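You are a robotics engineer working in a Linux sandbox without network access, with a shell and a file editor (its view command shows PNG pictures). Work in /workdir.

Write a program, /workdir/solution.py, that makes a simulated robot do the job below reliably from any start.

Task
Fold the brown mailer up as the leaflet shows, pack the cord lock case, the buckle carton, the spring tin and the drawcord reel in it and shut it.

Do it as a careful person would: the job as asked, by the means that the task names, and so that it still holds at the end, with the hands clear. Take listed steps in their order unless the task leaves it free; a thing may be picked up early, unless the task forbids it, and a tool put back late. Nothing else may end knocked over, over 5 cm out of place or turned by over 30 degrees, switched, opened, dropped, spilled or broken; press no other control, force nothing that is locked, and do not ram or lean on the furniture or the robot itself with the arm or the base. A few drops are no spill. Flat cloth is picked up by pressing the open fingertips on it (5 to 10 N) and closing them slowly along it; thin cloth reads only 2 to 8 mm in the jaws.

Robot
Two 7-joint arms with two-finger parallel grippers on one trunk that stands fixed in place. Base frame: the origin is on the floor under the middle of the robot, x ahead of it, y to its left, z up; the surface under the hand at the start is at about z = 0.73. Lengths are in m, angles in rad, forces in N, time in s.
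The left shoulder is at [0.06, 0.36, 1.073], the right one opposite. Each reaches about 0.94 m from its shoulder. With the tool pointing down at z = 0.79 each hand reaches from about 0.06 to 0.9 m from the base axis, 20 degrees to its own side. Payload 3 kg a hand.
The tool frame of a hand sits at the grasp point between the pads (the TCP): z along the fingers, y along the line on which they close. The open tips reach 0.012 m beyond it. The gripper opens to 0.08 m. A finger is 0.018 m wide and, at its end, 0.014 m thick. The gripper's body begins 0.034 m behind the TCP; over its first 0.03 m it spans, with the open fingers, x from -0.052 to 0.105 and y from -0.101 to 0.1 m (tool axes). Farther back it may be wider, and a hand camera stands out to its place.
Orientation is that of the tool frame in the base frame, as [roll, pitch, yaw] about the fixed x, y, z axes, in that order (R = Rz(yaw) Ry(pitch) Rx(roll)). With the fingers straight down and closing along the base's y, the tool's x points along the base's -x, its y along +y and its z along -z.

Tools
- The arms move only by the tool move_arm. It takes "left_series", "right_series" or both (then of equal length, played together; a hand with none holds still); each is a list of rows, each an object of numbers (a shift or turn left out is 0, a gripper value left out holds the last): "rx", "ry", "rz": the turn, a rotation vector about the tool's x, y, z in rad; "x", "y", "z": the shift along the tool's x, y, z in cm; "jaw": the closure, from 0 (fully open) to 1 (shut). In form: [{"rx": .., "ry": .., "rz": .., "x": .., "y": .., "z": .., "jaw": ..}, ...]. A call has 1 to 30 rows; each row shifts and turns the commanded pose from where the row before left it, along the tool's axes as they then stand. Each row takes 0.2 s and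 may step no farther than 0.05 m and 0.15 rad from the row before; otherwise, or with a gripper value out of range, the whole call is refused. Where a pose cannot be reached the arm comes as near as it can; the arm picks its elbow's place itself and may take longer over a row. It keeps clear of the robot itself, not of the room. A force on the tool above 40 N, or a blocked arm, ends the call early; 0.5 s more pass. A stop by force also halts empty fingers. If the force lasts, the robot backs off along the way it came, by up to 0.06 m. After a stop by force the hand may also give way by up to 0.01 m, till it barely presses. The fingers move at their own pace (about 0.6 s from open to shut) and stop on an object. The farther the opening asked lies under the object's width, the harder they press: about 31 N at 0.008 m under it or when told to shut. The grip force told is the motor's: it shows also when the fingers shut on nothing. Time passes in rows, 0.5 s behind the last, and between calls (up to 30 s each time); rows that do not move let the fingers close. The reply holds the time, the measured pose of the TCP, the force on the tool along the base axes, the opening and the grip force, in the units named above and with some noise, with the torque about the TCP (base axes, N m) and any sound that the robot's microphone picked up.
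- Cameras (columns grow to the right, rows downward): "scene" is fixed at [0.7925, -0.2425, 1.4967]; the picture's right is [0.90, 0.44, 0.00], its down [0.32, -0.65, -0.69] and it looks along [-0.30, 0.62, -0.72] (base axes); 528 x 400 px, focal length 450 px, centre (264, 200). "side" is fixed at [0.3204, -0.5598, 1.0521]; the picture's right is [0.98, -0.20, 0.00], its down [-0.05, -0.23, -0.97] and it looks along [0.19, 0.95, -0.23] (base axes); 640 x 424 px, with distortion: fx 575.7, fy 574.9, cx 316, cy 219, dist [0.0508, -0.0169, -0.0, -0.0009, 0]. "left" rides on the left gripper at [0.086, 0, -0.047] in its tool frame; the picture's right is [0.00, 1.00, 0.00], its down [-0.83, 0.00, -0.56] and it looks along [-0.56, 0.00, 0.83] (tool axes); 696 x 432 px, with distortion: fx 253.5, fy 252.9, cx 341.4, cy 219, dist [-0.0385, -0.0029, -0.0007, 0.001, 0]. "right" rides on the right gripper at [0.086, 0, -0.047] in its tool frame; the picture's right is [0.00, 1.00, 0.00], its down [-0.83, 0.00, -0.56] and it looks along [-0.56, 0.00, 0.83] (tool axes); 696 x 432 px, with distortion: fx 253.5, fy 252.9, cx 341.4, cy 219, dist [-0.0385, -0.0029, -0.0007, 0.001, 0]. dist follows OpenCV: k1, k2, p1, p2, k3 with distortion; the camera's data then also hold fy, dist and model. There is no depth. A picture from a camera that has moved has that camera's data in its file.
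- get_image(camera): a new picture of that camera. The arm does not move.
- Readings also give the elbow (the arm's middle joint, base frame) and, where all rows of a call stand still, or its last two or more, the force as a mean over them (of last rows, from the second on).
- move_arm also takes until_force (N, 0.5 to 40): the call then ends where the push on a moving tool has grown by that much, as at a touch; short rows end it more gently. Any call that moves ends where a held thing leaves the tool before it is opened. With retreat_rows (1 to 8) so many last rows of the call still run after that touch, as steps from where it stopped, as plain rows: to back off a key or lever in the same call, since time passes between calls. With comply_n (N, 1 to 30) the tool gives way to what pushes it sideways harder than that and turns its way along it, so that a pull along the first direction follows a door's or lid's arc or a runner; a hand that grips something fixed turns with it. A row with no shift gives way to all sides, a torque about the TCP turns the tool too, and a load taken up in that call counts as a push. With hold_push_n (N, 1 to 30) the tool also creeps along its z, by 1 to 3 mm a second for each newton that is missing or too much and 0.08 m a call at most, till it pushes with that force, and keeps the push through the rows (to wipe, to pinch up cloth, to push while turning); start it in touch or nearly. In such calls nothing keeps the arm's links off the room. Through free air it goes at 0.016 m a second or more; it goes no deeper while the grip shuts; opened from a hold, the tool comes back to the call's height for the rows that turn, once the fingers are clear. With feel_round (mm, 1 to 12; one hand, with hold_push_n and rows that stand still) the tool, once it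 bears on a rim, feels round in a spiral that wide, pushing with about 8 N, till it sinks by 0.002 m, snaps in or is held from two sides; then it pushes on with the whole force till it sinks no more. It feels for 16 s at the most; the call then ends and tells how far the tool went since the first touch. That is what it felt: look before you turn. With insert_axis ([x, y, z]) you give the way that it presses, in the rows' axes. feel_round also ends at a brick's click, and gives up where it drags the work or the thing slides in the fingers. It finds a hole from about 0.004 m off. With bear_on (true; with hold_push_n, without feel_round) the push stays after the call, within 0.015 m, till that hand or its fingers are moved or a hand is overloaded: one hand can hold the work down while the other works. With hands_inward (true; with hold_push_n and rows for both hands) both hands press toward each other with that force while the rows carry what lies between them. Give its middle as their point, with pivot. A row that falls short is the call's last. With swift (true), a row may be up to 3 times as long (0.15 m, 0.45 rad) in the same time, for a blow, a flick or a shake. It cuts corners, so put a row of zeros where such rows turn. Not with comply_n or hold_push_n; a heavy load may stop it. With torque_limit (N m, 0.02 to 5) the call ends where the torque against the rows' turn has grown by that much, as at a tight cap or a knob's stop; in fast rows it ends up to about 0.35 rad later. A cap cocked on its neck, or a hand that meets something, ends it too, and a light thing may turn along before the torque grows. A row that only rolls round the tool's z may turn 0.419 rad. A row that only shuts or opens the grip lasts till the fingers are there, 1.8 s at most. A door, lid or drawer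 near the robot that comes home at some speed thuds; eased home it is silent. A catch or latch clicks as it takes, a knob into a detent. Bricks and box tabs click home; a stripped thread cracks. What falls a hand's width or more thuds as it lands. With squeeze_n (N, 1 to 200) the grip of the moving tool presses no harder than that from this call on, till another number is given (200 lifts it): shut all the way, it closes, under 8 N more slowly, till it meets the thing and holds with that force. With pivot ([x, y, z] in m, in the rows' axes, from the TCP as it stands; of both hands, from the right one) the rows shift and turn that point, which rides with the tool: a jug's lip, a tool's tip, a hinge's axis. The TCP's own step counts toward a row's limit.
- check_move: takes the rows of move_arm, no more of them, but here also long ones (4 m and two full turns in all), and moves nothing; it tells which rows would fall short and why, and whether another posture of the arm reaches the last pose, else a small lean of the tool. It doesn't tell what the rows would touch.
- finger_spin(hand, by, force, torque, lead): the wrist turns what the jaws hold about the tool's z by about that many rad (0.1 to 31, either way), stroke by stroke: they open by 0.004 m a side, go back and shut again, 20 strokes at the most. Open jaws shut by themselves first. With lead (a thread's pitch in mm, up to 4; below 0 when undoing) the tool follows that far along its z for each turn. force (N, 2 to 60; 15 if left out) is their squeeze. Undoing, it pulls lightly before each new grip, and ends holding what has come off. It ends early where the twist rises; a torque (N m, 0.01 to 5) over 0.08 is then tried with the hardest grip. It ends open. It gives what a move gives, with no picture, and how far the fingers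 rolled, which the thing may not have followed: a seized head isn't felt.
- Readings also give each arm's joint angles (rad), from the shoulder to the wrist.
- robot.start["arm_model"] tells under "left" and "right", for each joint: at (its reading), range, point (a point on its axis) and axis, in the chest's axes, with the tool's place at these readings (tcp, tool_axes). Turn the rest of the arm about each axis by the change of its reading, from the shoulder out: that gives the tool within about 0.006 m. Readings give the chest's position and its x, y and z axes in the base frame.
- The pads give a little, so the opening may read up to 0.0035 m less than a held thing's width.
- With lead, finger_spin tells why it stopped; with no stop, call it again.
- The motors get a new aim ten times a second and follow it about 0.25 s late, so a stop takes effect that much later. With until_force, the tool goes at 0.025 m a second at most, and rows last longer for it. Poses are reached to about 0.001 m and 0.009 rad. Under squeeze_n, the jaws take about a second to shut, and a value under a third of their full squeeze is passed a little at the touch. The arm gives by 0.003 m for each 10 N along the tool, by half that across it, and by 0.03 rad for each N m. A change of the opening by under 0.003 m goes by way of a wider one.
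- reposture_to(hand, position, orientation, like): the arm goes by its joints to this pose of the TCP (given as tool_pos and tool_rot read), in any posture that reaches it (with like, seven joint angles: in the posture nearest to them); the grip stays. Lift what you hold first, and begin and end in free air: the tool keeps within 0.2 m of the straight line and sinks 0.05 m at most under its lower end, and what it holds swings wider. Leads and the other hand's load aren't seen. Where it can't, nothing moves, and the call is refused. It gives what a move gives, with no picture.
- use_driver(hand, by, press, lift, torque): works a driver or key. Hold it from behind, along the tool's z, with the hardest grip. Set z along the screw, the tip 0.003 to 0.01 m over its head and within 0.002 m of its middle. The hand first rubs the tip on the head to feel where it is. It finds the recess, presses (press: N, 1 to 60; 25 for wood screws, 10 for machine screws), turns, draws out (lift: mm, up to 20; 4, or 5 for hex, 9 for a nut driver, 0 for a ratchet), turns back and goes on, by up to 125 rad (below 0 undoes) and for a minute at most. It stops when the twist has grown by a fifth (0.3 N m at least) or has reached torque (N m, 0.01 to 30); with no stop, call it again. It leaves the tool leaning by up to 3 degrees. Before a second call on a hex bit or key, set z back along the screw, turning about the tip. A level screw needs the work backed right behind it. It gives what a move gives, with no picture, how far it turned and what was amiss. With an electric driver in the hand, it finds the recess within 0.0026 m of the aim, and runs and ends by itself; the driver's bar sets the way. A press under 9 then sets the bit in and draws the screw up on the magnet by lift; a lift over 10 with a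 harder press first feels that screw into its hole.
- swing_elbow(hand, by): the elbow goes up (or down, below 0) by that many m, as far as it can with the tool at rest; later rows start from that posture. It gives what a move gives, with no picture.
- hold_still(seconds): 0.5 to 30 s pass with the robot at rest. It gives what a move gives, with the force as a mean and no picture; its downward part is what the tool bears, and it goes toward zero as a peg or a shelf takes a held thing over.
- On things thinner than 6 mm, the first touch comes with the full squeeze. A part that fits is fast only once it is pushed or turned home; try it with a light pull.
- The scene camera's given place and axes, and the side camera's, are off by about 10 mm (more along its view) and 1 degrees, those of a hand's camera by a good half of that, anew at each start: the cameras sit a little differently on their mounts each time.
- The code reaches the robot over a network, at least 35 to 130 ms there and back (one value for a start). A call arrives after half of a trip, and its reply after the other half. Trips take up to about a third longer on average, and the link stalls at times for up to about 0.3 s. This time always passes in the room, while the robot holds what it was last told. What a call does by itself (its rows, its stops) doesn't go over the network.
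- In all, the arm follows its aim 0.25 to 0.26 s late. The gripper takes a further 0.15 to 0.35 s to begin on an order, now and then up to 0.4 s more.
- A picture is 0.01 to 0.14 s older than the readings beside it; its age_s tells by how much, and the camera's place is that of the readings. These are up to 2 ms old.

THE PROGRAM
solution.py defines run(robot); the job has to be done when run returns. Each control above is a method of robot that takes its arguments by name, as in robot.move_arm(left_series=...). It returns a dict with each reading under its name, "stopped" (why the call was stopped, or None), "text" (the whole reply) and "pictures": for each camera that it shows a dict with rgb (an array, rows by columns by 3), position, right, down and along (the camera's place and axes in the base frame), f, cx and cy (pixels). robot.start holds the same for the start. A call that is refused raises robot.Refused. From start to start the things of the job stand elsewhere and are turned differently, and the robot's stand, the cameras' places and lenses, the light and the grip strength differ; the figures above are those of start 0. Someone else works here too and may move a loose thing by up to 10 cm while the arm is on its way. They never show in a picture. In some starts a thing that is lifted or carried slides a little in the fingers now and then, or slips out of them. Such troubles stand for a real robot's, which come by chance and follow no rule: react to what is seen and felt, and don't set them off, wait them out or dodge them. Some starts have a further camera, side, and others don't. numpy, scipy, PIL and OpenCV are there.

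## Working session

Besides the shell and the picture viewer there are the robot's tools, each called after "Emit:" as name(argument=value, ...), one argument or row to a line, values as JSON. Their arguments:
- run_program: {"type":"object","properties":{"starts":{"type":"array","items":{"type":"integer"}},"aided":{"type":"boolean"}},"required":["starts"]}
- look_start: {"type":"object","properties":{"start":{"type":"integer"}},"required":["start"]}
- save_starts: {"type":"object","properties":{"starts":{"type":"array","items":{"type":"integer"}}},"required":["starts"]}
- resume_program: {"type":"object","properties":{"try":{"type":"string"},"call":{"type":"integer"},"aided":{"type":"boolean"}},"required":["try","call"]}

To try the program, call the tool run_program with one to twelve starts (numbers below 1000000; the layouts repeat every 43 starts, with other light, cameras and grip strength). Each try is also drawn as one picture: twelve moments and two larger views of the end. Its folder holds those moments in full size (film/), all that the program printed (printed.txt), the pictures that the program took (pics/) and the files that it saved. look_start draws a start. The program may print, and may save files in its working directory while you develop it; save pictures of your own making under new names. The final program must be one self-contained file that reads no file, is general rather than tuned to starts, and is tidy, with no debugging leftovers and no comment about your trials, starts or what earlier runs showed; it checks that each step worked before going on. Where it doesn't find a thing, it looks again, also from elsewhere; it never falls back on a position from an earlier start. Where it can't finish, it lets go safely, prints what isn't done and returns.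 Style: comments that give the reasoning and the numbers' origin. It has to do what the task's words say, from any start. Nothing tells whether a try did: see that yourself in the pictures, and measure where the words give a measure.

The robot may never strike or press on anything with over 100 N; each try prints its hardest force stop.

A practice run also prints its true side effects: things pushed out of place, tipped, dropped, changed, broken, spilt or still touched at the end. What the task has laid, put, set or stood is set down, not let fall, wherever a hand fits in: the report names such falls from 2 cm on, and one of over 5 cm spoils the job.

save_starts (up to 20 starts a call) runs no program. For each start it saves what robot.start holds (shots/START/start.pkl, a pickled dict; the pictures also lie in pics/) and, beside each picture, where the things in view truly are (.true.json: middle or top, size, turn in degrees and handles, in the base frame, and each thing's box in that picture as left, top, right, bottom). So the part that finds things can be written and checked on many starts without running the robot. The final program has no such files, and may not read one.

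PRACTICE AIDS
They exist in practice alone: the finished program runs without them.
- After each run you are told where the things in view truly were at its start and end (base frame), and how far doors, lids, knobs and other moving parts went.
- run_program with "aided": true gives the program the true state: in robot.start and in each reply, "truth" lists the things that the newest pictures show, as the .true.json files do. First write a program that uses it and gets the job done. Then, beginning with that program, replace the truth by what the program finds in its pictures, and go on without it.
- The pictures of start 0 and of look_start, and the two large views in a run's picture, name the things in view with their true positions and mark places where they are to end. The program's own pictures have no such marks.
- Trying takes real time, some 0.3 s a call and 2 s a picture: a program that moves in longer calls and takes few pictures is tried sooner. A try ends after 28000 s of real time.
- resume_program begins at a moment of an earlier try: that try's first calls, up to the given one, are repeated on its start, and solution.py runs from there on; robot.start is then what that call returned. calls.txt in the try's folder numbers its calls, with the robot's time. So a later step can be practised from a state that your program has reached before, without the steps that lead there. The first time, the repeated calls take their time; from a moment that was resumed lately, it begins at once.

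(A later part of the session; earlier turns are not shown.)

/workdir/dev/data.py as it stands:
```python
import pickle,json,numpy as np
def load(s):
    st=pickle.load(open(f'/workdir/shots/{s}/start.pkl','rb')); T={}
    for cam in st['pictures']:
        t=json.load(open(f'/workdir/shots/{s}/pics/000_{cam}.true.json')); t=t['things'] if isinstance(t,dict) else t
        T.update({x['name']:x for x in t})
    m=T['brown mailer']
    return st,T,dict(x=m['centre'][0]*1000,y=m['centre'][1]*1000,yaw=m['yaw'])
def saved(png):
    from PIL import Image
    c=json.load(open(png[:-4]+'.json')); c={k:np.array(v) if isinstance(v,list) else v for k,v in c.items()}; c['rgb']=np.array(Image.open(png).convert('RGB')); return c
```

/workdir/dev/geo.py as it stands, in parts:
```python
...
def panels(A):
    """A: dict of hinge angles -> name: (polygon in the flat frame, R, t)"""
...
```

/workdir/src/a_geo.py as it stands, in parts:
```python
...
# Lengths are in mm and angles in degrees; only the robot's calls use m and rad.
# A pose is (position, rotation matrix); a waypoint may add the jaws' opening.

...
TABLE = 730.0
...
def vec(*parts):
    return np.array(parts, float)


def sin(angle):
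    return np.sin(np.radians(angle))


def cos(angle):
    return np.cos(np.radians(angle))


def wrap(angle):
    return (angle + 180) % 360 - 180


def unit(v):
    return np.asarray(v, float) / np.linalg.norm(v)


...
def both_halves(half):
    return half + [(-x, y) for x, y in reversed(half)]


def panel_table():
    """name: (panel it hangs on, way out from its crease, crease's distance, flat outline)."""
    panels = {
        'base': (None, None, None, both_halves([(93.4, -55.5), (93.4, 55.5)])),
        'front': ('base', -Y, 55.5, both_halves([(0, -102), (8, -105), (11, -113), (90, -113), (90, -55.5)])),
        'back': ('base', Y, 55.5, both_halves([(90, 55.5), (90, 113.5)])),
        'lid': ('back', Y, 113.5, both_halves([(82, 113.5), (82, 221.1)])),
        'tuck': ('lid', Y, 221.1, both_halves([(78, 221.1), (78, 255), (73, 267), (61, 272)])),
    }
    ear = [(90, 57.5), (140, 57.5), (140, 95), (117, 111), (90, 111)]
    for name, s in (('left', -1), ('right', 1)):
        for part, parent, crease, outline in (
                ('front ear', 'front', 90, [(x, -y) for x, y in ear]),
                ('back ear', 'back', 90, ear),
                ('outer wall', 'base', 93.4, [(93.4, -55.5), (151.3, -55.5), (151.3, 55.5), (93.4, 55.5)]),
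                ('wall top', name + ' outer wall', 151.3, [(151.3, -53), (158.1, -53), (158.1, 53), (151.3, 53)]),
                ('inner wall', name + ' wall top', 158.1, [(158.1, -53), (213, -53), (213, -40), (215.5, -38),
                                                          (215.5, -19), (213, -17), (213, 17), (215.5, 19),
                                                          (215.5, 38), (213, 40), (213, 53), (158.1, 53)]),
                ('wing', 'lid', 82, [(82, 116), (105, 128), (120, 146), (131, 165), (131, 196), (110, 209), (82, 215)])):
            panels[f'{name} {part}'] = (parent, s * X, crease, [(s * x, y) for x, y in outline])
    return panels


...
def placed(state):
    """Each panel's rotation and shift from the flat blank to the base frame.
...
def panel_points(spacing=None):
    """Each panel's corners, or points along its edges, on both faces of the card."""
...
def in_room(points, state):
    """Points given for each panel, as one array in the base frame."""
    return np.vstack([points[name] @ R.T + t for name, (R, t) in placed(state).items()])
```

View /tmp/m.png

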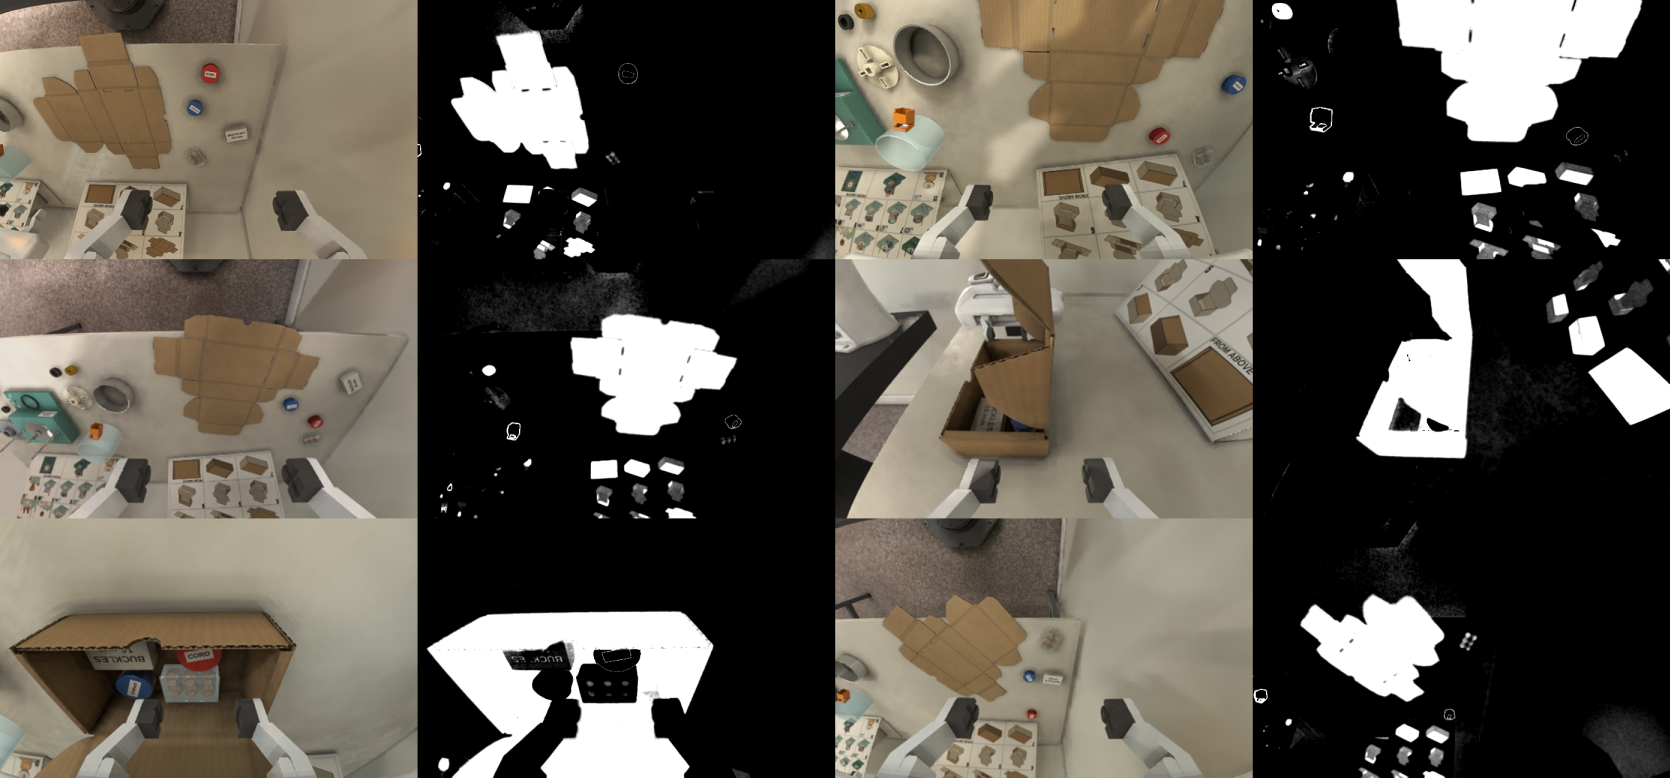

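```bash
cd /workdir/src; cat > b_see.py <<'E'


# ---------------------------------------------------------------- seeing

CORNERS, EDGE_POINTS = panel_points(), panel_points(spacing=5)
PANEL_ENDS = np.cumsum([len(corners) for corners in CORNERS.values()])[:-1]


def sample(image, uv):
    uv = np.asarray(uv, np.float32)
    return cv2.remap(image, uv[..., 0], uv[..., 1], cv2.INTER_LINEAR, borderValue=0)


def blur(image, sigma):
    return cv2.GaussianBlur(image, (0, 0), sigma)


class Shot:
    """A hand camera's picture, freed of distortion, with its colours told against the table's."""

    def __init__(self, picture, mount, hiding=()):
        # mount: the camera's offset from its given place (3 shifts, 3 turns); calibration updates it.
        self.mount = mount
        self.place = np.array(picture['position']) * 1000
        self.axes = np.column_stack([picture[k] for k in ('right', 'down', 'along')])
        self.f = vec(picture['f'], picture.get('fy', picture['f']))
        self.centre = vec(picture['cx'], picture['cy'])
        K = np.array([[self.f[0], 0, self.centre[0]], [0, self.f[1], self.centre[1]], [0, 0, 1]])
        rgb = cv2.undistort(np.float32(picture['rgb']), K, np.array(picture.get('dist', np.zeros(5)), float))
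        self.known = np.float32(rgb.sum(2) > 0)
        for centre, radius in hiding:
            self.hide(centre, radius)
        # Log colour ratios are the same in sun and shade. Most of a picture is grey table or wall,
        # so its 35th percentile of yellowness is the colour cast.
        red, green, blue = np.moveaxis(np.log(blur(rgb, 0.7) + 4), 2, 0)
        self.light = (red + green + blue) / 3
        yellow, rosy = (red + green) / 2 - blue, red - green
        cast = np.percentile(yellow[self.known > 0], 35)
        self.yellow = yellow - cast
        self.rosy = rosy - np.median(rosy[np.abs(self.yellow) < 0.05])
        # The card is 0.30 yellower than the table and 0.16 rosier; red and orange things are far rosier.
        self.brown = np.float32(np.clip((self.yellow - 0.05) / 0.2, 0, 1) * (self.rosy < 0.42))
        self.votes = cv2.resize((2 * self.brown - 1) * self.known, None, fx=0.5, fy=0.5, interpolation=cv2.INTER_AREA)

    def local(self, points):
        turn = Rotation.from_rotvec(np.radians(self.mount[3:])).as_matrix()
        return ((points - self.place) @ self.axes - self.mount[:3]) @ turn

    def pixels(self, points):
        q = self.local(points)
        return self.centre + self.f * q[..., :2] / np.maximum(q[..., 2:], 10)

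    def hide(self, centre, radius):
        """Marks what a ball of the robot covers as unknown."""
        q = self.local(centre)
        if q[2] > radius / 2:
            across = unit(np.cross(q, X))
            angles = np.arange(0, 360, 30)[:, None]
            rim = q + radius * (cos(angles) * across + sin(angles) * np.cross(unit(q), across))
            uv = self.centre + self.f * rim[:, :2] / np.maximum(rim[:, 2:], 5)
            cv2.fillConvexPoly(self.known, cv2.convexHull(np.int32(uv)), 0)

    def from_above(self, image, xs, ys, height=0.0):
        """The image laid on a level grid (rows x, columns y), and where on it anything was seen."""
        grid = np.stack(np.broadcast_arrays(xs[:, None], ys, TABLE + height), 2)
        uv = self.pixels(grid)
        return sample(image, uv), (sample(self.known, uv) > 0.99) & (self.local(grid)[..., 2] > 10)

    def silhouette(self, corners, scale):
        """The mailer's silhouette, from its corners in the base frame, at `scale` times the picture's size."""
        mask = np.zeros([int(n * scale) for n in self.known.shape], np.uint8)
        uv = np.int32(np.round(16 * ((self.pixels(corners) + 0.5) * scale - 0.5)))
        for panel in np.split(uv, PANEL_ENDS):
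            for face in np.split(panel, 2):
                cv2.fillPoly(mask, [face], 1, shift=4)
        return mask

    def edge_gaps(self, state, reach):
        """For the model's edge points on its silhouette: which they are, their outward normals,
        how many pixels farther out the brown ends, and whether a clean edge was there at all."""
        drawn = np.float32(self.silhouette(in_room(CORNERS, state), 3))
        drawn = blur(cv2.resize(drawn, self.known.shape[::-1], interpolation=cv2.INTER_AREA), 1.0)
        uv = self.pixels(in_room(EDGE_POINTS, state))[None]
        normals = -np.column_stack([sample(cv2.Sobel(drawn, -1, *d), uv)[0] for d in ((1, 0), (0, 1))]) / 8
        slope = np.linalg.norm(normals, axis=1)
        which = np.flatnonzero((slope > 0.25) & (sample(drawn, uv)[0] < 0.8))
        if not len(which):
            return which, np.zeros((0, 2)), np.zeros(0), np.zeros(0, bool)
        normals = normals[which] / slope[which, None]
        lines = uv[0, which, None] + np.arange(-reach, reach + 0.5)[:, None] * normals[:, None]
        model, seen = sample(drawn, lines), sample(self.brown, lines)
        usable = (sample(self.known, lines).min(1) > 0.99) & (model[:, 0] > 0.9) & (model[:, -1] < 0.1)
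        inside, outside = seen[:, :1], seen[:, -1:]
        # The area under a step tells where the step is, whatever the blur.
        gaps = ((seen - outside) / np.maximum(inside - outside, 0.1) - model).sum(1)
        clean = (inside[:, 0] > 0.7) & (outside[:, 0] < 0.35)
        return which[usable], normals[usable], gaps[usable], clean[usable]


def overlap(shots, state):
    """Brown pixels inside the model's silhouette, less those that aren't brown."""
    corners = in_room(CORNERS, state)
    return sum(float(shot.votes[shot.silhouette(corners, 0.5) > 0].sum()) for shot in shots)


def rough_fit(shots, state, steps, halvings):
    """Climbs to the best overlap, one value at a time; steps gives each value's first step."""
    best = overlap(shots, state)
    for level in range(halvings):
        climbing = True
        while climbing:
            climbing = False
            for key, step in steps.items():
                for change in (step / 2 ** level, -step / 2 ** level):
                    trial = {**state, key: state.get(key, 0) + change}
                    score = overlap(shots, trial)
                    if score > best + 1:
                        state, best, climbing = trial, score, True
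                        break
    return state, best


def fine_fit(shots, state, spread, mounts=()):
    """Least squares on the silhouette's edges. spread: how far each free value may lie from the given one.

    The given camera mounts are fitted along with it. Returns the state and the share of the outline that fits.
    """
    keys, first, state = list(spread), dict(state), dict(state)
    # A hand camera sits some 6 mm and 0.6 degrees off its given place. The last unknown, in pixels,
    # is how much all brown edges seem to stand out.
    weight = 1 / np.r_[list(spread.values()), np.tile([6, 6, 6, 0.6, 0.6, 0.6], len(mounts)), 0.5]
    swell, share = 0.0, 0.0
    for reach in (9, 7, 5, 4, 4, 4):
        found = [shot.edge_gaps(state, reach) for shot in shots]

        def outward(trial):
            points = in_room(EDGE_POINTS, trial)
            return np.concatenate([(shot.pixels(points[which]) * normals).sum(1)
                                   for shot, (which, normals, _, _) in zip(shots, found)])

        now = outward(state)
        if len(now) < 30:
            return state, 0.0
        columns = [(outward({**state, key: state.get(key, 0) + 0.1}) - now) / 0.1 for key in keys]
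        for mount in mounts:
            for i in range(6):
                mount[i] += 0.1
                columns.append((outward(state) - now) / 0.1)
                mount[i] -= 0.1
        gaps, clean = (np.concatenate([f[i] for f in found]) for i in (2, 3))
        gaps = gaps - swell
        share = float(np.mean(clean & (np.abs(gaps) < 1.5)))
        trust = clean / np.sqrt(1 + (gaps / (reach / 4)) ** 2)
        off = np.r_[[state.get(key, 0) - first.get(key, 0) for key in keys], np.ravel(mounts), swell]
        J = np.vstack([np.column_stack(columns + [np.ones(len(now))]) * trust[:, None], np.diag(weight)])
        change = np.linalg.lstsq(J, np.r_[gaps * trust, -off * weight], rcond=None)[0]
        for key, d in zip(keys, change):
            state[key] = state.get(key, 0) + float(d)
        for i, mount in enumerate(mounts):
            mount += change[len(keys) + 6 * i:][:6]
        swell += change[-1]
    return state, share


def find_blank(shots):
    """The flat blank's rough pose: the largest brown patch on the table, tried in every turn."""
    xs, ys = np.arange(50, 1000, 5.0), np.arange(-500, 800, 5.0)
    views = [shot.from_above(shot.brown, xs, ys) for shot in shots]
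    brown = sum(view * seen for view, seen in views) / np.maximum(1, sum(seen * 1 for _, seen in views))
    count, _, stats, middles = cv2.connectedComponentsWithStats(np.uint8(brown > 0.5))
    if count < 2:
        return None
    column, row = middles[1 + np.argmax(stats[1:, cv2.CC_STAT_AREA])]
    # The blank's centre of area lies 54 mm from the base's middle, toward the lid.
    starts = [{'x': xs[0] + 5 * row + 54 * sin(yaw), 'y': ys[0] + 5 * column - 54 * cos(yaw), 'yaw': yaw}
              for yaw in range(-180, 180, 10)]
    starts.sort(key=lambda state: -overlap(shots, state))
    fits = [rough_fit(shots, state, {'x': 24, 'y': 24, 'yaw': 8}, 4) for state in starts[:4]]
    return max(fits, key=lambda fit: fit[1])[0]
E
cat > /workdir/dev/v1.py <<'E'
import sys,time; sys.path.insert(0,'/workdir/dev')
from data import *
exec(open('/workdir/src/a_geo.py').read()+open('/workdir/src/b_see.py').read())
np.set_printoptions(precision=1,suppress=True,linewidth=200)
def fingers(st,h):
    p=np.array(st[h+'_tool_pos'])*1000; R=Rotation.from_euler('xyz',st[h+'_tool_rot']).as_matrix(); w=st[h+'_width']*500
    return [(p+R@vec(0,s*(w+y),z),r) for s in(-1,1) for y,z,r in((7,3,19),(10,-14,21),(14,-30,24))]
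def shots_of(st):
    M={h:np.zeros(6) for h in('left','right')}
    return [Shot(st['pictures'][h],M[h],fingers(st,h)) for h in M],M
if __name__=='__main__':
    xs,ys=np.arange(-230,230,.33),np.arange(-125,285,.33); acc=np.zeros((len(ys),len(xs),2)); n=np.zeros((len(ys),len(xs))); out={}
    for s in range(43):
        st,T,m=load(s); shots,M=shots_of(st); t=time.time()
        a=find_blank(shots); t1=time.time()
        b,q=fine_fit(shots,a,dict(x=50,y=50,yaw=20),list(M.values()))
        b,q=fine_fit(shots,b,dict(x=50,y=50,yaw=20),list(M.values()))
        e=lambda a:vec(a['x']-m['x'],a['y']-m['y'],wrap(a['yaw']-m['yaw']))
        print(s,e(a),e(b),round(q,2),M['left'],M['right'],round(t1-t,1),round(time.time()-t1,1)); out[s]=(b,M)
        R,t=placed(b)['base']; G=np.stack(np.broadcast_arrays(xs,ys[:,None],2.),2)@R.T+t
        for sh in shots:
            uv=sh.pixels(G); w=(sample(sh.known,uv)>.99)/np.linalg.norm(G-sh.place,axis=2)**4
            acc[...,0]+=w*sample(sh.brown,uv); acc[...,1]+=w*(sample(sh.light-blur(sh.light,6),uv)); n+=w
    np.save('/tmp/avg.npy',acc/n[...,None]); pickle.dump(out,open('/tmp/fits.pkl','wb'))
E
cd /workdir; python3 dev/v1.py
```

```text
0 [ 1.2 -2.9  1. ] [ 0.8 -5.   0.6] 0.93 [-1.   2.5 -2.4 -0.4  0.4 -0.1] [ 1.  -6.2  7.7 -0.2 -0.6 -0.1] 0.5 0.6
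1 [-0.5 -1.5  0. ] [ 3.1 -3.1  0.3] 0.91 [ -7.6   0.6 -10.3   0.3  -0.2  -0. ] [ 7.6  1.5  7.1 -0.1 -0.7  0. ] 0.7 0.6
2 [0.7 5.  0. ] [ 4.4  3.4 -0.3] 0.94 [-4.6 -1.1 -2.4 -0.7  0.1 -0.4] [ 4.6  2.4  0.4 -0.4 -0.7  0.1] 0.7 0.6
3 [-3.   0.7  0. ] [-4.6  3.  -0.3] 0.93 [-4.7  3.   7.2  0.1  0.7  0. ] [  4.7 -12.4   6.7  -0.4  -0.1  -0. ] 0.7 0.6
4 [-9.6  2.2  0. ] [-8.4  0.3 -0.1] 0.94 [ 1.8 -6.2 -3.2  0.3 -0.6 -0.1] [-1.8  2.9  8.1  0.2 -0.1  0.2] 0.6 0.5
5 [-7.5 -6.3  0. ] [-8.3 -3.   0.3] 0.92 [-1.2 -6.1  5.2  0.2 -0.6 -0.1] [ 1.2 -2.5  7.4 -0.1  0.6  0.4] 0.7 0.5
6 [3.2 1.7 0. ] [2.  1.6 0.5] 0.95 [-2.2  2.4  6.3  0.2 -0.3 -0.3] [ 2.2 -2.2 -6.5  0.2  0.4 -0. ] 0.6 0.9
7 [ 2.7 -1.9  1. ] [ 3.6 -1.2  0.2] 0.96 [-4.7  0.8 -1.5 -0.3  0.6  0.1] [ 4.7  4.  -5.6  0.7 -0.5  0. ] 0.5 0.7
8 [ 2.8 -2.4 -1. ] [-0.6 -2.7 -0.9] 0.91 [ 0.6 -0.9  0.2  0.2 -0.3 -0.2] [-0.6  2.9 -3.1  0.5 -0.1 -0.1] 0.5 0.6
9 [-8.4  2.   1. ] [-8.4 -1.9  0.8] 0.95 [-2.4 -0.9 -2.5  0.4 -0.  -0.4] [ 2.4 -3.5  9.1  0.  -0.5  0.3] 0.7 1.0
10 [-8.3  0.2  0. ] [-4.8 -1.6  0.1] 0.92 [-0.4 -5.1  3.1 -0.1  0.2  0.1] [ 0.4 -0.   4.4 -0.4 -0.6 -0.1] 1.1 1.0
11 [-4.  6.  0.] [-0.7  4.9 -0.1] 0.97 [  3.1   9.8 -10.8  -0.2   0.2   0.2] [-3.1 -1.9 -0.9 -0.1  0.8  0.1] 0.5 0.9
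12 [-3.6  5.1  0. ] [ 4.9  6.8 -0.5] 0.94 [-2.4  0.   5.4 -0.9  0.3 -0.6] [ 2.4 -0.5 -4.6 -0.3 -0.4  0.3] 1.2 1.2
13 [-6.7 -5.2 -1. ] [-2.4 -4.6 -0.2] 0.92 [-1.9  6.9 -1.   0.4  0.6 -0.1] [ 1.9 -0.2 -8.9 -0.7 -0.7 -0.4] 0.7 0.7
14 [ 7.7 -4.1 -1. ] [ 5.6  2.6 -0.4] 0.93 [ 0.1 -5.3 10.1 -0.3  1.1  0.7] [-0.1  0.5 -3.2 -0.   0.4  0.2] 1.2 0.6
15 [ 1.9 -1.6  0. ] [-3.7  0.2  0.1] 0.94 [ 1.5  2.3  3.9  0.4 -0.1 -0.5] [-1.5 -7.7  4.   0.6  0.8  0.4] 0.7 0.7
16 [-0.3 -3.9 -1. ] [-2.3 -3.5 -0.2] 0.89 [-3.8 -0.7 -1.5  0.2 -0.1  0.1] [ 3.8 -4.1  8.7  0.  -0.2 -0.1] 0.9 0.7
17 [ 5.  -4.3 -1. ] [ 6.7 -3.6 -1. ] 0.92 [-3.1  5.6 -4.5 -0.4  0.2  0.2] [ 3.1 -0.4 -3.1 -0.3  0.  -0.1] 0.6 0.9
18 [-6.4 -3.2  0. ] [-5.  -2.1  0.1] 0.93 [ 1.3 -1.7 -0.2 -0.7  0.1  0.1] [-1.3 -1.6  5.1  0.   0.3  0.2] 0.6 0.8
19 [-4.3  0.4 -1. ] [-1.6  1.9 -0.6] 0.94 [ 1.4 -5.4  3.5 -0.7 -0.2 -0.2] [-1.4  1.   2.9  0.   0.3  0.5] 0.6 0.6
20 [-6.1  1.7  0. ] [-7.5  0.6 -0.7] 0.93 [ 2.1 -5.1  2.6 -0.5 -0.  -0. ] [-2.1 -3.1  9.5  0.5  0.   0.2] 0.6 0.7
21 [-1.8  0.7  0. ] [-0.4  2.  -0.4] 0.96 [ 2.5 -6.6 -2.1 -0.6 -0.6 -0. ] [-2.5  4.6  5.   0.6  0.5  0.5] 0.9 0.8
22 [-11.8   2.8   0. ] [-10.6   5.7  -0.4] 0.9 [-1.4 -4.2  6.3 -0.3  0.1 -0.1] [ 1.4 -3.9  5.5 -0.9 -0.   0.1] 0.8 0.6
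23 [3.3 4.1 0. ] [-0.7  2.9 -0.3] 0.92 [ 1.3 -2.9  5.4 -0.2  0.6  0. ] [-1.3 -7.3  9.7  0.3 -0.4  0.1] 0.6 1.0
24 [-8.  -2.8 -1. ] [-5.3 -1.1 -0.6] 0.9 [ 0.4 -6.4  4.5 -0.  -0.4  0. ] [-0.4 -0.5  5.6 -0.6  0.2  0. ] 0.8 0.8
25 [ 2.2 -2.6 -1. ] [-2.7 -3.6 -0.3] 0.93 [-1.7 -1.9  5.  -0.5 -0.6 -0.1] [  1.7   5.9 -10.9   0.6   0.1  -0.3] 1.0 0.8
26 [-0.9 -4.6  0. ] [-5.3 -3.9  0. ] 0.91 [-3.8 -4.2  5.   0.3  0.5  0.1] [ 3.8 -3.4  6.1  0.3 -0.6  0. ] 0.8 1.0
27 [-3.2  4.7  0. ] [ 0.   4.3 -0.3] 0.91 [ 4.1 -4.8 -3.3 -0.2 -0.6  0.2] [-4.1 -0.6 11.3 -0.4  0.8  0.3] 0.5 0.6
28 [0.2 0.8 0. ] [ 2.  -0.3  0.2] 0.92 [-1.9 -3.4  0.3 -0.7 -0.2  0.1] [ 1.9  1.3  2.9  0.1 -0.1  0. ] 1.0 0.8
29 [-9.2 -2.3  0. ] [-7.5 -0.3  0.2] 0.96 [ 0.1 -6.3  9.2 -0.6  0.3 -0.2] [-0.1 -0.1  0.2 -0.3 -0.2  0.3] 0.6 1.1
30 [-6.2 -2.9 -1. ] [-9.4 -3.6 -0.4] 0.9 [-2.1 -0.9 -0.1  0.5 -0.  -0.1] [ 2.1 -8.3 13.6 -0.1 -0.2  0. ] 1.2 0.7
31 [-7.4  8.3 -1. ] [-0.8  2.5 -0.3] 0.96 [ -1.2  -2.7 -11.3  -1.   -0.6   0.4] [ 1.2  2.3 11.9 -0.5 -0.  -0.1] 1.0 0.6
32 [ -3.4 -10.7   0. ] [ 0.7 -4.4 -0. ] 0.93 [-6.3  0.1  9.  -0.3  0.6 -0.2] [  6.3   1.2 -11.1  -0.   -0.4   0.1] 0.6 0.6
33 [-3.1  4.5  1. ] [ 2.7 -0.5 -0. ] 0.98 [ 0.9  3.  -3.2 -0.4  0.1 -0.7] [-0.9  2.1 -4.3 -0.4 -0.7  0.2] 0.6 0.7
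34 [-9.5  2.6 -1. ] [-7.7  6.4 -0.6] 0.91 [ 0.6 -2.5  4.2 -0.1  0.7  0.6] [-0.6 -4.1  5.4 -1.   0.6  0.2] 0.7 0.9
35 [-11.   -1.8   0. ] [-7.6  1.9 -0.4] 0.95 [  1.1 -13.3   5.4  -0.1  -0.5  -0.3] [-1.1 -0.  14.3  0.2  0.1  0.8] 1.2 0.4
36 [ 2.3 -5.2  0. ] [-1.1 -7.   0.5] 0.93 [ 3.8 -5.1  2.1  0.2 -0.3  0.3] [-3.9 -0.3  6.   0.5  0.3 -0.1] 0.6 0.6
37 [-1.6 -0.6  0. ] [4.2 2.8 0.3] 0.91 [ 0.9 -0.8 -3.7 -0.5  0.2  0. ] [-0.9  0.3  4.4 -0.9  0.4  0.6] 0.8 0.7
38 [ 2.3 -1.  -1. ] [-6.   1.4 -0.3] 0.94 [ 2.8  4.4  3.3  0.7 -0.4  0.1] [-2.8 -9.4  4.1  0.2  1.1 -0.2] 0.5 0.6
39 [2.8 0.1 1. ] [-1.5 -3.5  0.3] 0.92 [ 3.9 -1.1  4.  -0.   0.  -0. ] [-3.9 -0.9 -1.   0.4 -0.3 -0.4] 0.6 0.5
40 [-107.3  -55.5  134. ] [-106.5  -58.1  133.8] 0.1 [-0.6  0.6  0.8  0.1  0.  -0.1] [ 0.6  1.9 -4.5  0.1  0.1  0.1] 0.8 0.5
41 [-7.7 -6.6  1. ] [-10.8  -3.4   0.8] 0.95 [-2.  -1.7  9.   0.4 -0.1  0.1] [ 2.  -3.3 -1.6 -0.1  0.  -0.4] 0.7 0.6
42 [-1.1 -7.1  1. ] [3.5 0.5 0.1] 0.93 [ 0.3 -2.9 17.   0.  -0.1 -0.7] [-0.3 -2.6 -8.8 -0.7  0.6  0.3] 0.7 0.8
```

```bash
cd /workdir; cat > dev/v2.py <<'E'
from v1 import *
A=np.nan_to_num(np.load('/tmp/avg.npy')); xs,ys=np.arange(-230,230,.33),np.arange(-125,285,.33)
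g=np.clip(A[...,0]*120+100+A[...,1]*500,0,255).astype(np.uint8); im=cv2.cvtColor(g,cv2.COLOR_GRAY2BGR)
for n,(_,_,_,o) in PANELS.items():
    p=(np.array(o)-[xs[0],ys[0]])/.33; cv2.polylines(im,[np.int32(p*16)],True,(0,0,255),1,cv2.LINE_AA,4)
cv2.imwrite('/tmp/m.png',im[::-1])
# symmetric contour, right half
m=A[...,0]; k=int(round(230/.33)); half=(m[:,k:k+690]+m[:,k:k-690:-1])/2
c=max(cv2.findContours(np.uint8(half>.5),cv2.RETR_EXTERNAL,cv2.CHAIN_APPROX_NONE)[0],key=len)
print([(round(x*.33,1),round(ys[0]+y*.33,1)) for x,y in cv2.approxPolyDP(c,1.6,True)[:,0].tolist()])
E
cd dev; python3 v2.py | sed 's/np.float64//g'
```

```text
[(13.2, (-112.8)), (10.9, (-111.5)), (9.2, (-107.8)), (6.6, (-104.9)), (3.3, (-102.9)), (0.0, (-102.6)), (0.0, (272.7)), (55.1, (272.7)), (63.0, (271.0)), (68.6, (267.7)), (72.6, (263.4)), (74.9, (259.1)), (76.6, (252.2)), (76.9, (225.5)), (77.9, (223.2)), (81.8, (219.8)), (83.5, (215.2)), (86.5, (213.2)), (128.4, (198.1)), (129.7, (196.1)), (130.3, (166.7)), (129.7, (162.1)), (119.8, (145.3)), (109.6, (132.4)), (99.7, (123.8)), (88.4, (117.9)), (87.5, (115.9)), (92.4, (111.9)), (111.5, (110.6)), (117.2, (109.3)), (137.9, (97.8)), (139.9, (95.8)), (140.6, (93.8)), (140.2, (64.4)), (137.9, (60.1)), (139.3, (58.2)), (148.5, (57.2)), (150.2, (56.5)), (152.5, (53.9)), (155.1, (52.9)), (208.2, (50.6)), (212.5, (48.9)), (213.5, (41.7)), (215.8, (36.4)), (215.8, (22.8)), (213.2, (15.6)), (213.2, (-14.4)), (215.8, (-22.4)), (215.8, (-34.6)), (213.2, (-41.8)), (212.5, (-47.8)), (210.5, (-49.8)), (154.1, (-52.4)), (149.2, (-56.4)), (141.9, (-56.7)), (138.3, (-57.7)), (137.3, (-59.3)), (139.6, (-63.0)), (140.2, (-65.9)), (140.2, (-91.0)), (139.6, (-95.0)), (135.6, (-98.3)), (115.5, (-109.2)), (92.7, (-110.8)), (86.8, (-113.1))]
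```

View /tmp/m.png

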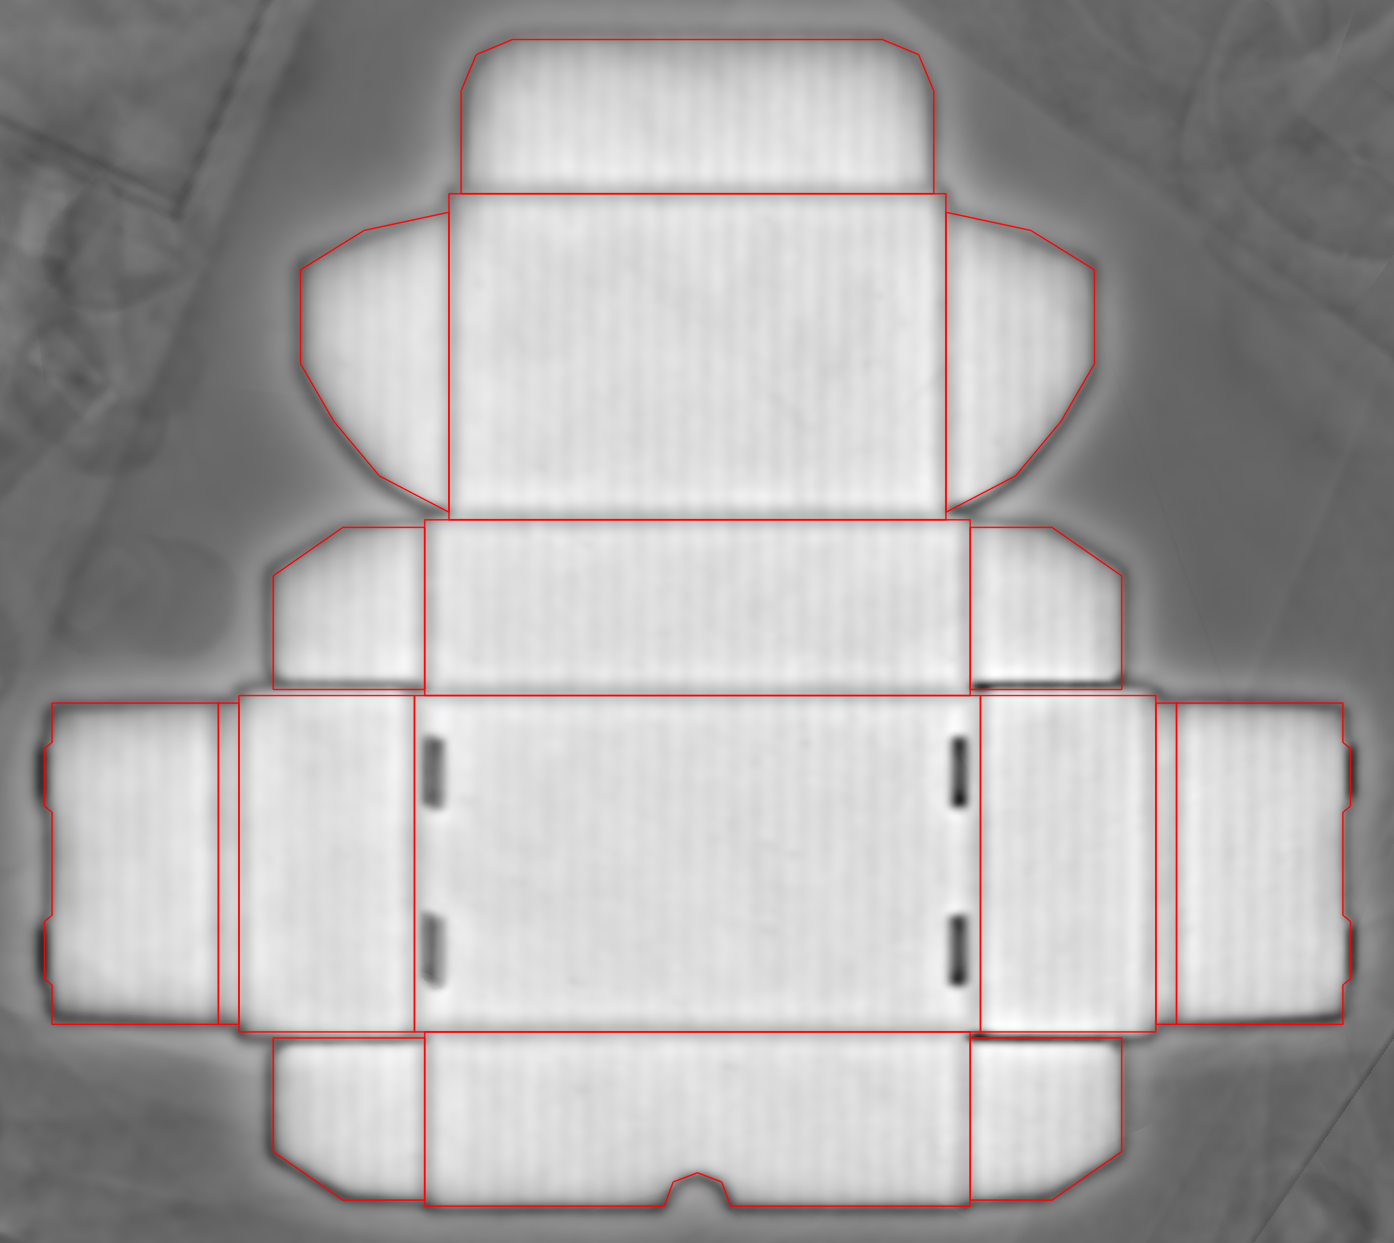

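```bash
cd /workdir; python3 - <<'E'
s=open('src/a_geo.py').read()
a=s.index("    panels = {\n"); z=s.index("            panels[f'{name} {part}']")
s=s[:a]+'''    panels = {
        'base': (None, None, None, both_halves([(93.4, -55.5), (93.4, 55.5)])),
        'front': ('base', -Y, 55.5, both_halves([(0, -102.5), (8, -106), (11, -113), (90, -113), (90, -55.5)])),
        'back': ('base', Y, 55.5, both_halves([(90, 55.5), (90, 113.5)])),
        'lid': ('back', Y, 113.5, both_halves([(82, 113.5), (82, 221.1)])),
        'tuck': ('lid', Y, 221.1, both_halves([(76.7, 221.1), (76.7, 253), (73, 263), (65, 270.5), (55, 272.5)])),
    }
    ear = [(90, 58.5), (140, 58.5), (140, 96), (116, 110), (90, 110.7)]
    inner = [(158.1, 52.3), (213, 49.7), (213, 42), (216, 37), (216, 21), (213, 15)]
    wing = [(82, 115), (100, 124), (110, 133), (120, 146), (130, 163), (130, 197.5), (82, 214.7)]
    for name, s in (('left', -1), ('right', 1)):
        for part, parent, crease, outline in (
                ('front ear', 'front', 90, [(x, -y) for x, y in ear]),
                ('back ear', 'back', 90, ear),
                ('outer wall', 'base', 93.4, [(93.4, -56.5), (151.3, -56.5), (151.3, 56.5), (93.4, 56.5)]),
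                ('wall top', name + ' outer wall', 151.3, [(151.3, -53), (158.1, -53), (158.1, 53), (151.3, 53)]),
                ('inner wall', name + ' wall top', 158.1, inner + [(x, -y) for x, y in reversed(inner)]),
                ('wing', 'lid', 82, wing)):
'''+s[z:]
open('src/a_geo.py','w').write(s)
E
cat > dev/v3.py <<'E'
from v1 import *
fits=pickle.load(open('/tmp/fits.pkl','rb')); tiles=[]
for s in range(0,40):
    st,T,m=load(s); sh=Shot(st['pictures']['left'],fits[s][1]['left'],fingers(st,'left'))
    c=st['pictures']['left']; K=np.array([[c['f'],0,c['cx']],[0,c['fy'],c['cy']],[0,0,1]]); rgb=cv2.undistort(c['rgb'],K,c['dist'])
    for n in('cord lock case','buckle carton'):
        if n not in T: tiles.append(np.zeros((150,150,3),np.uint8)); continue
        x,y=np.array(T[n]['centre'][:2])*1000; g=np.arange(-75,75)*.8
        tiles.append(sh.from_above(rgb,x+g,y+g,21)[0][...,::-1])
cv2.imwrite('/tmp/m.png',np.vstack([np.hstack(tiles[i:i+10]) for i in range(0,80,10)]))
E
cd dev; python3 v3.py
```

```text
(no output)
```

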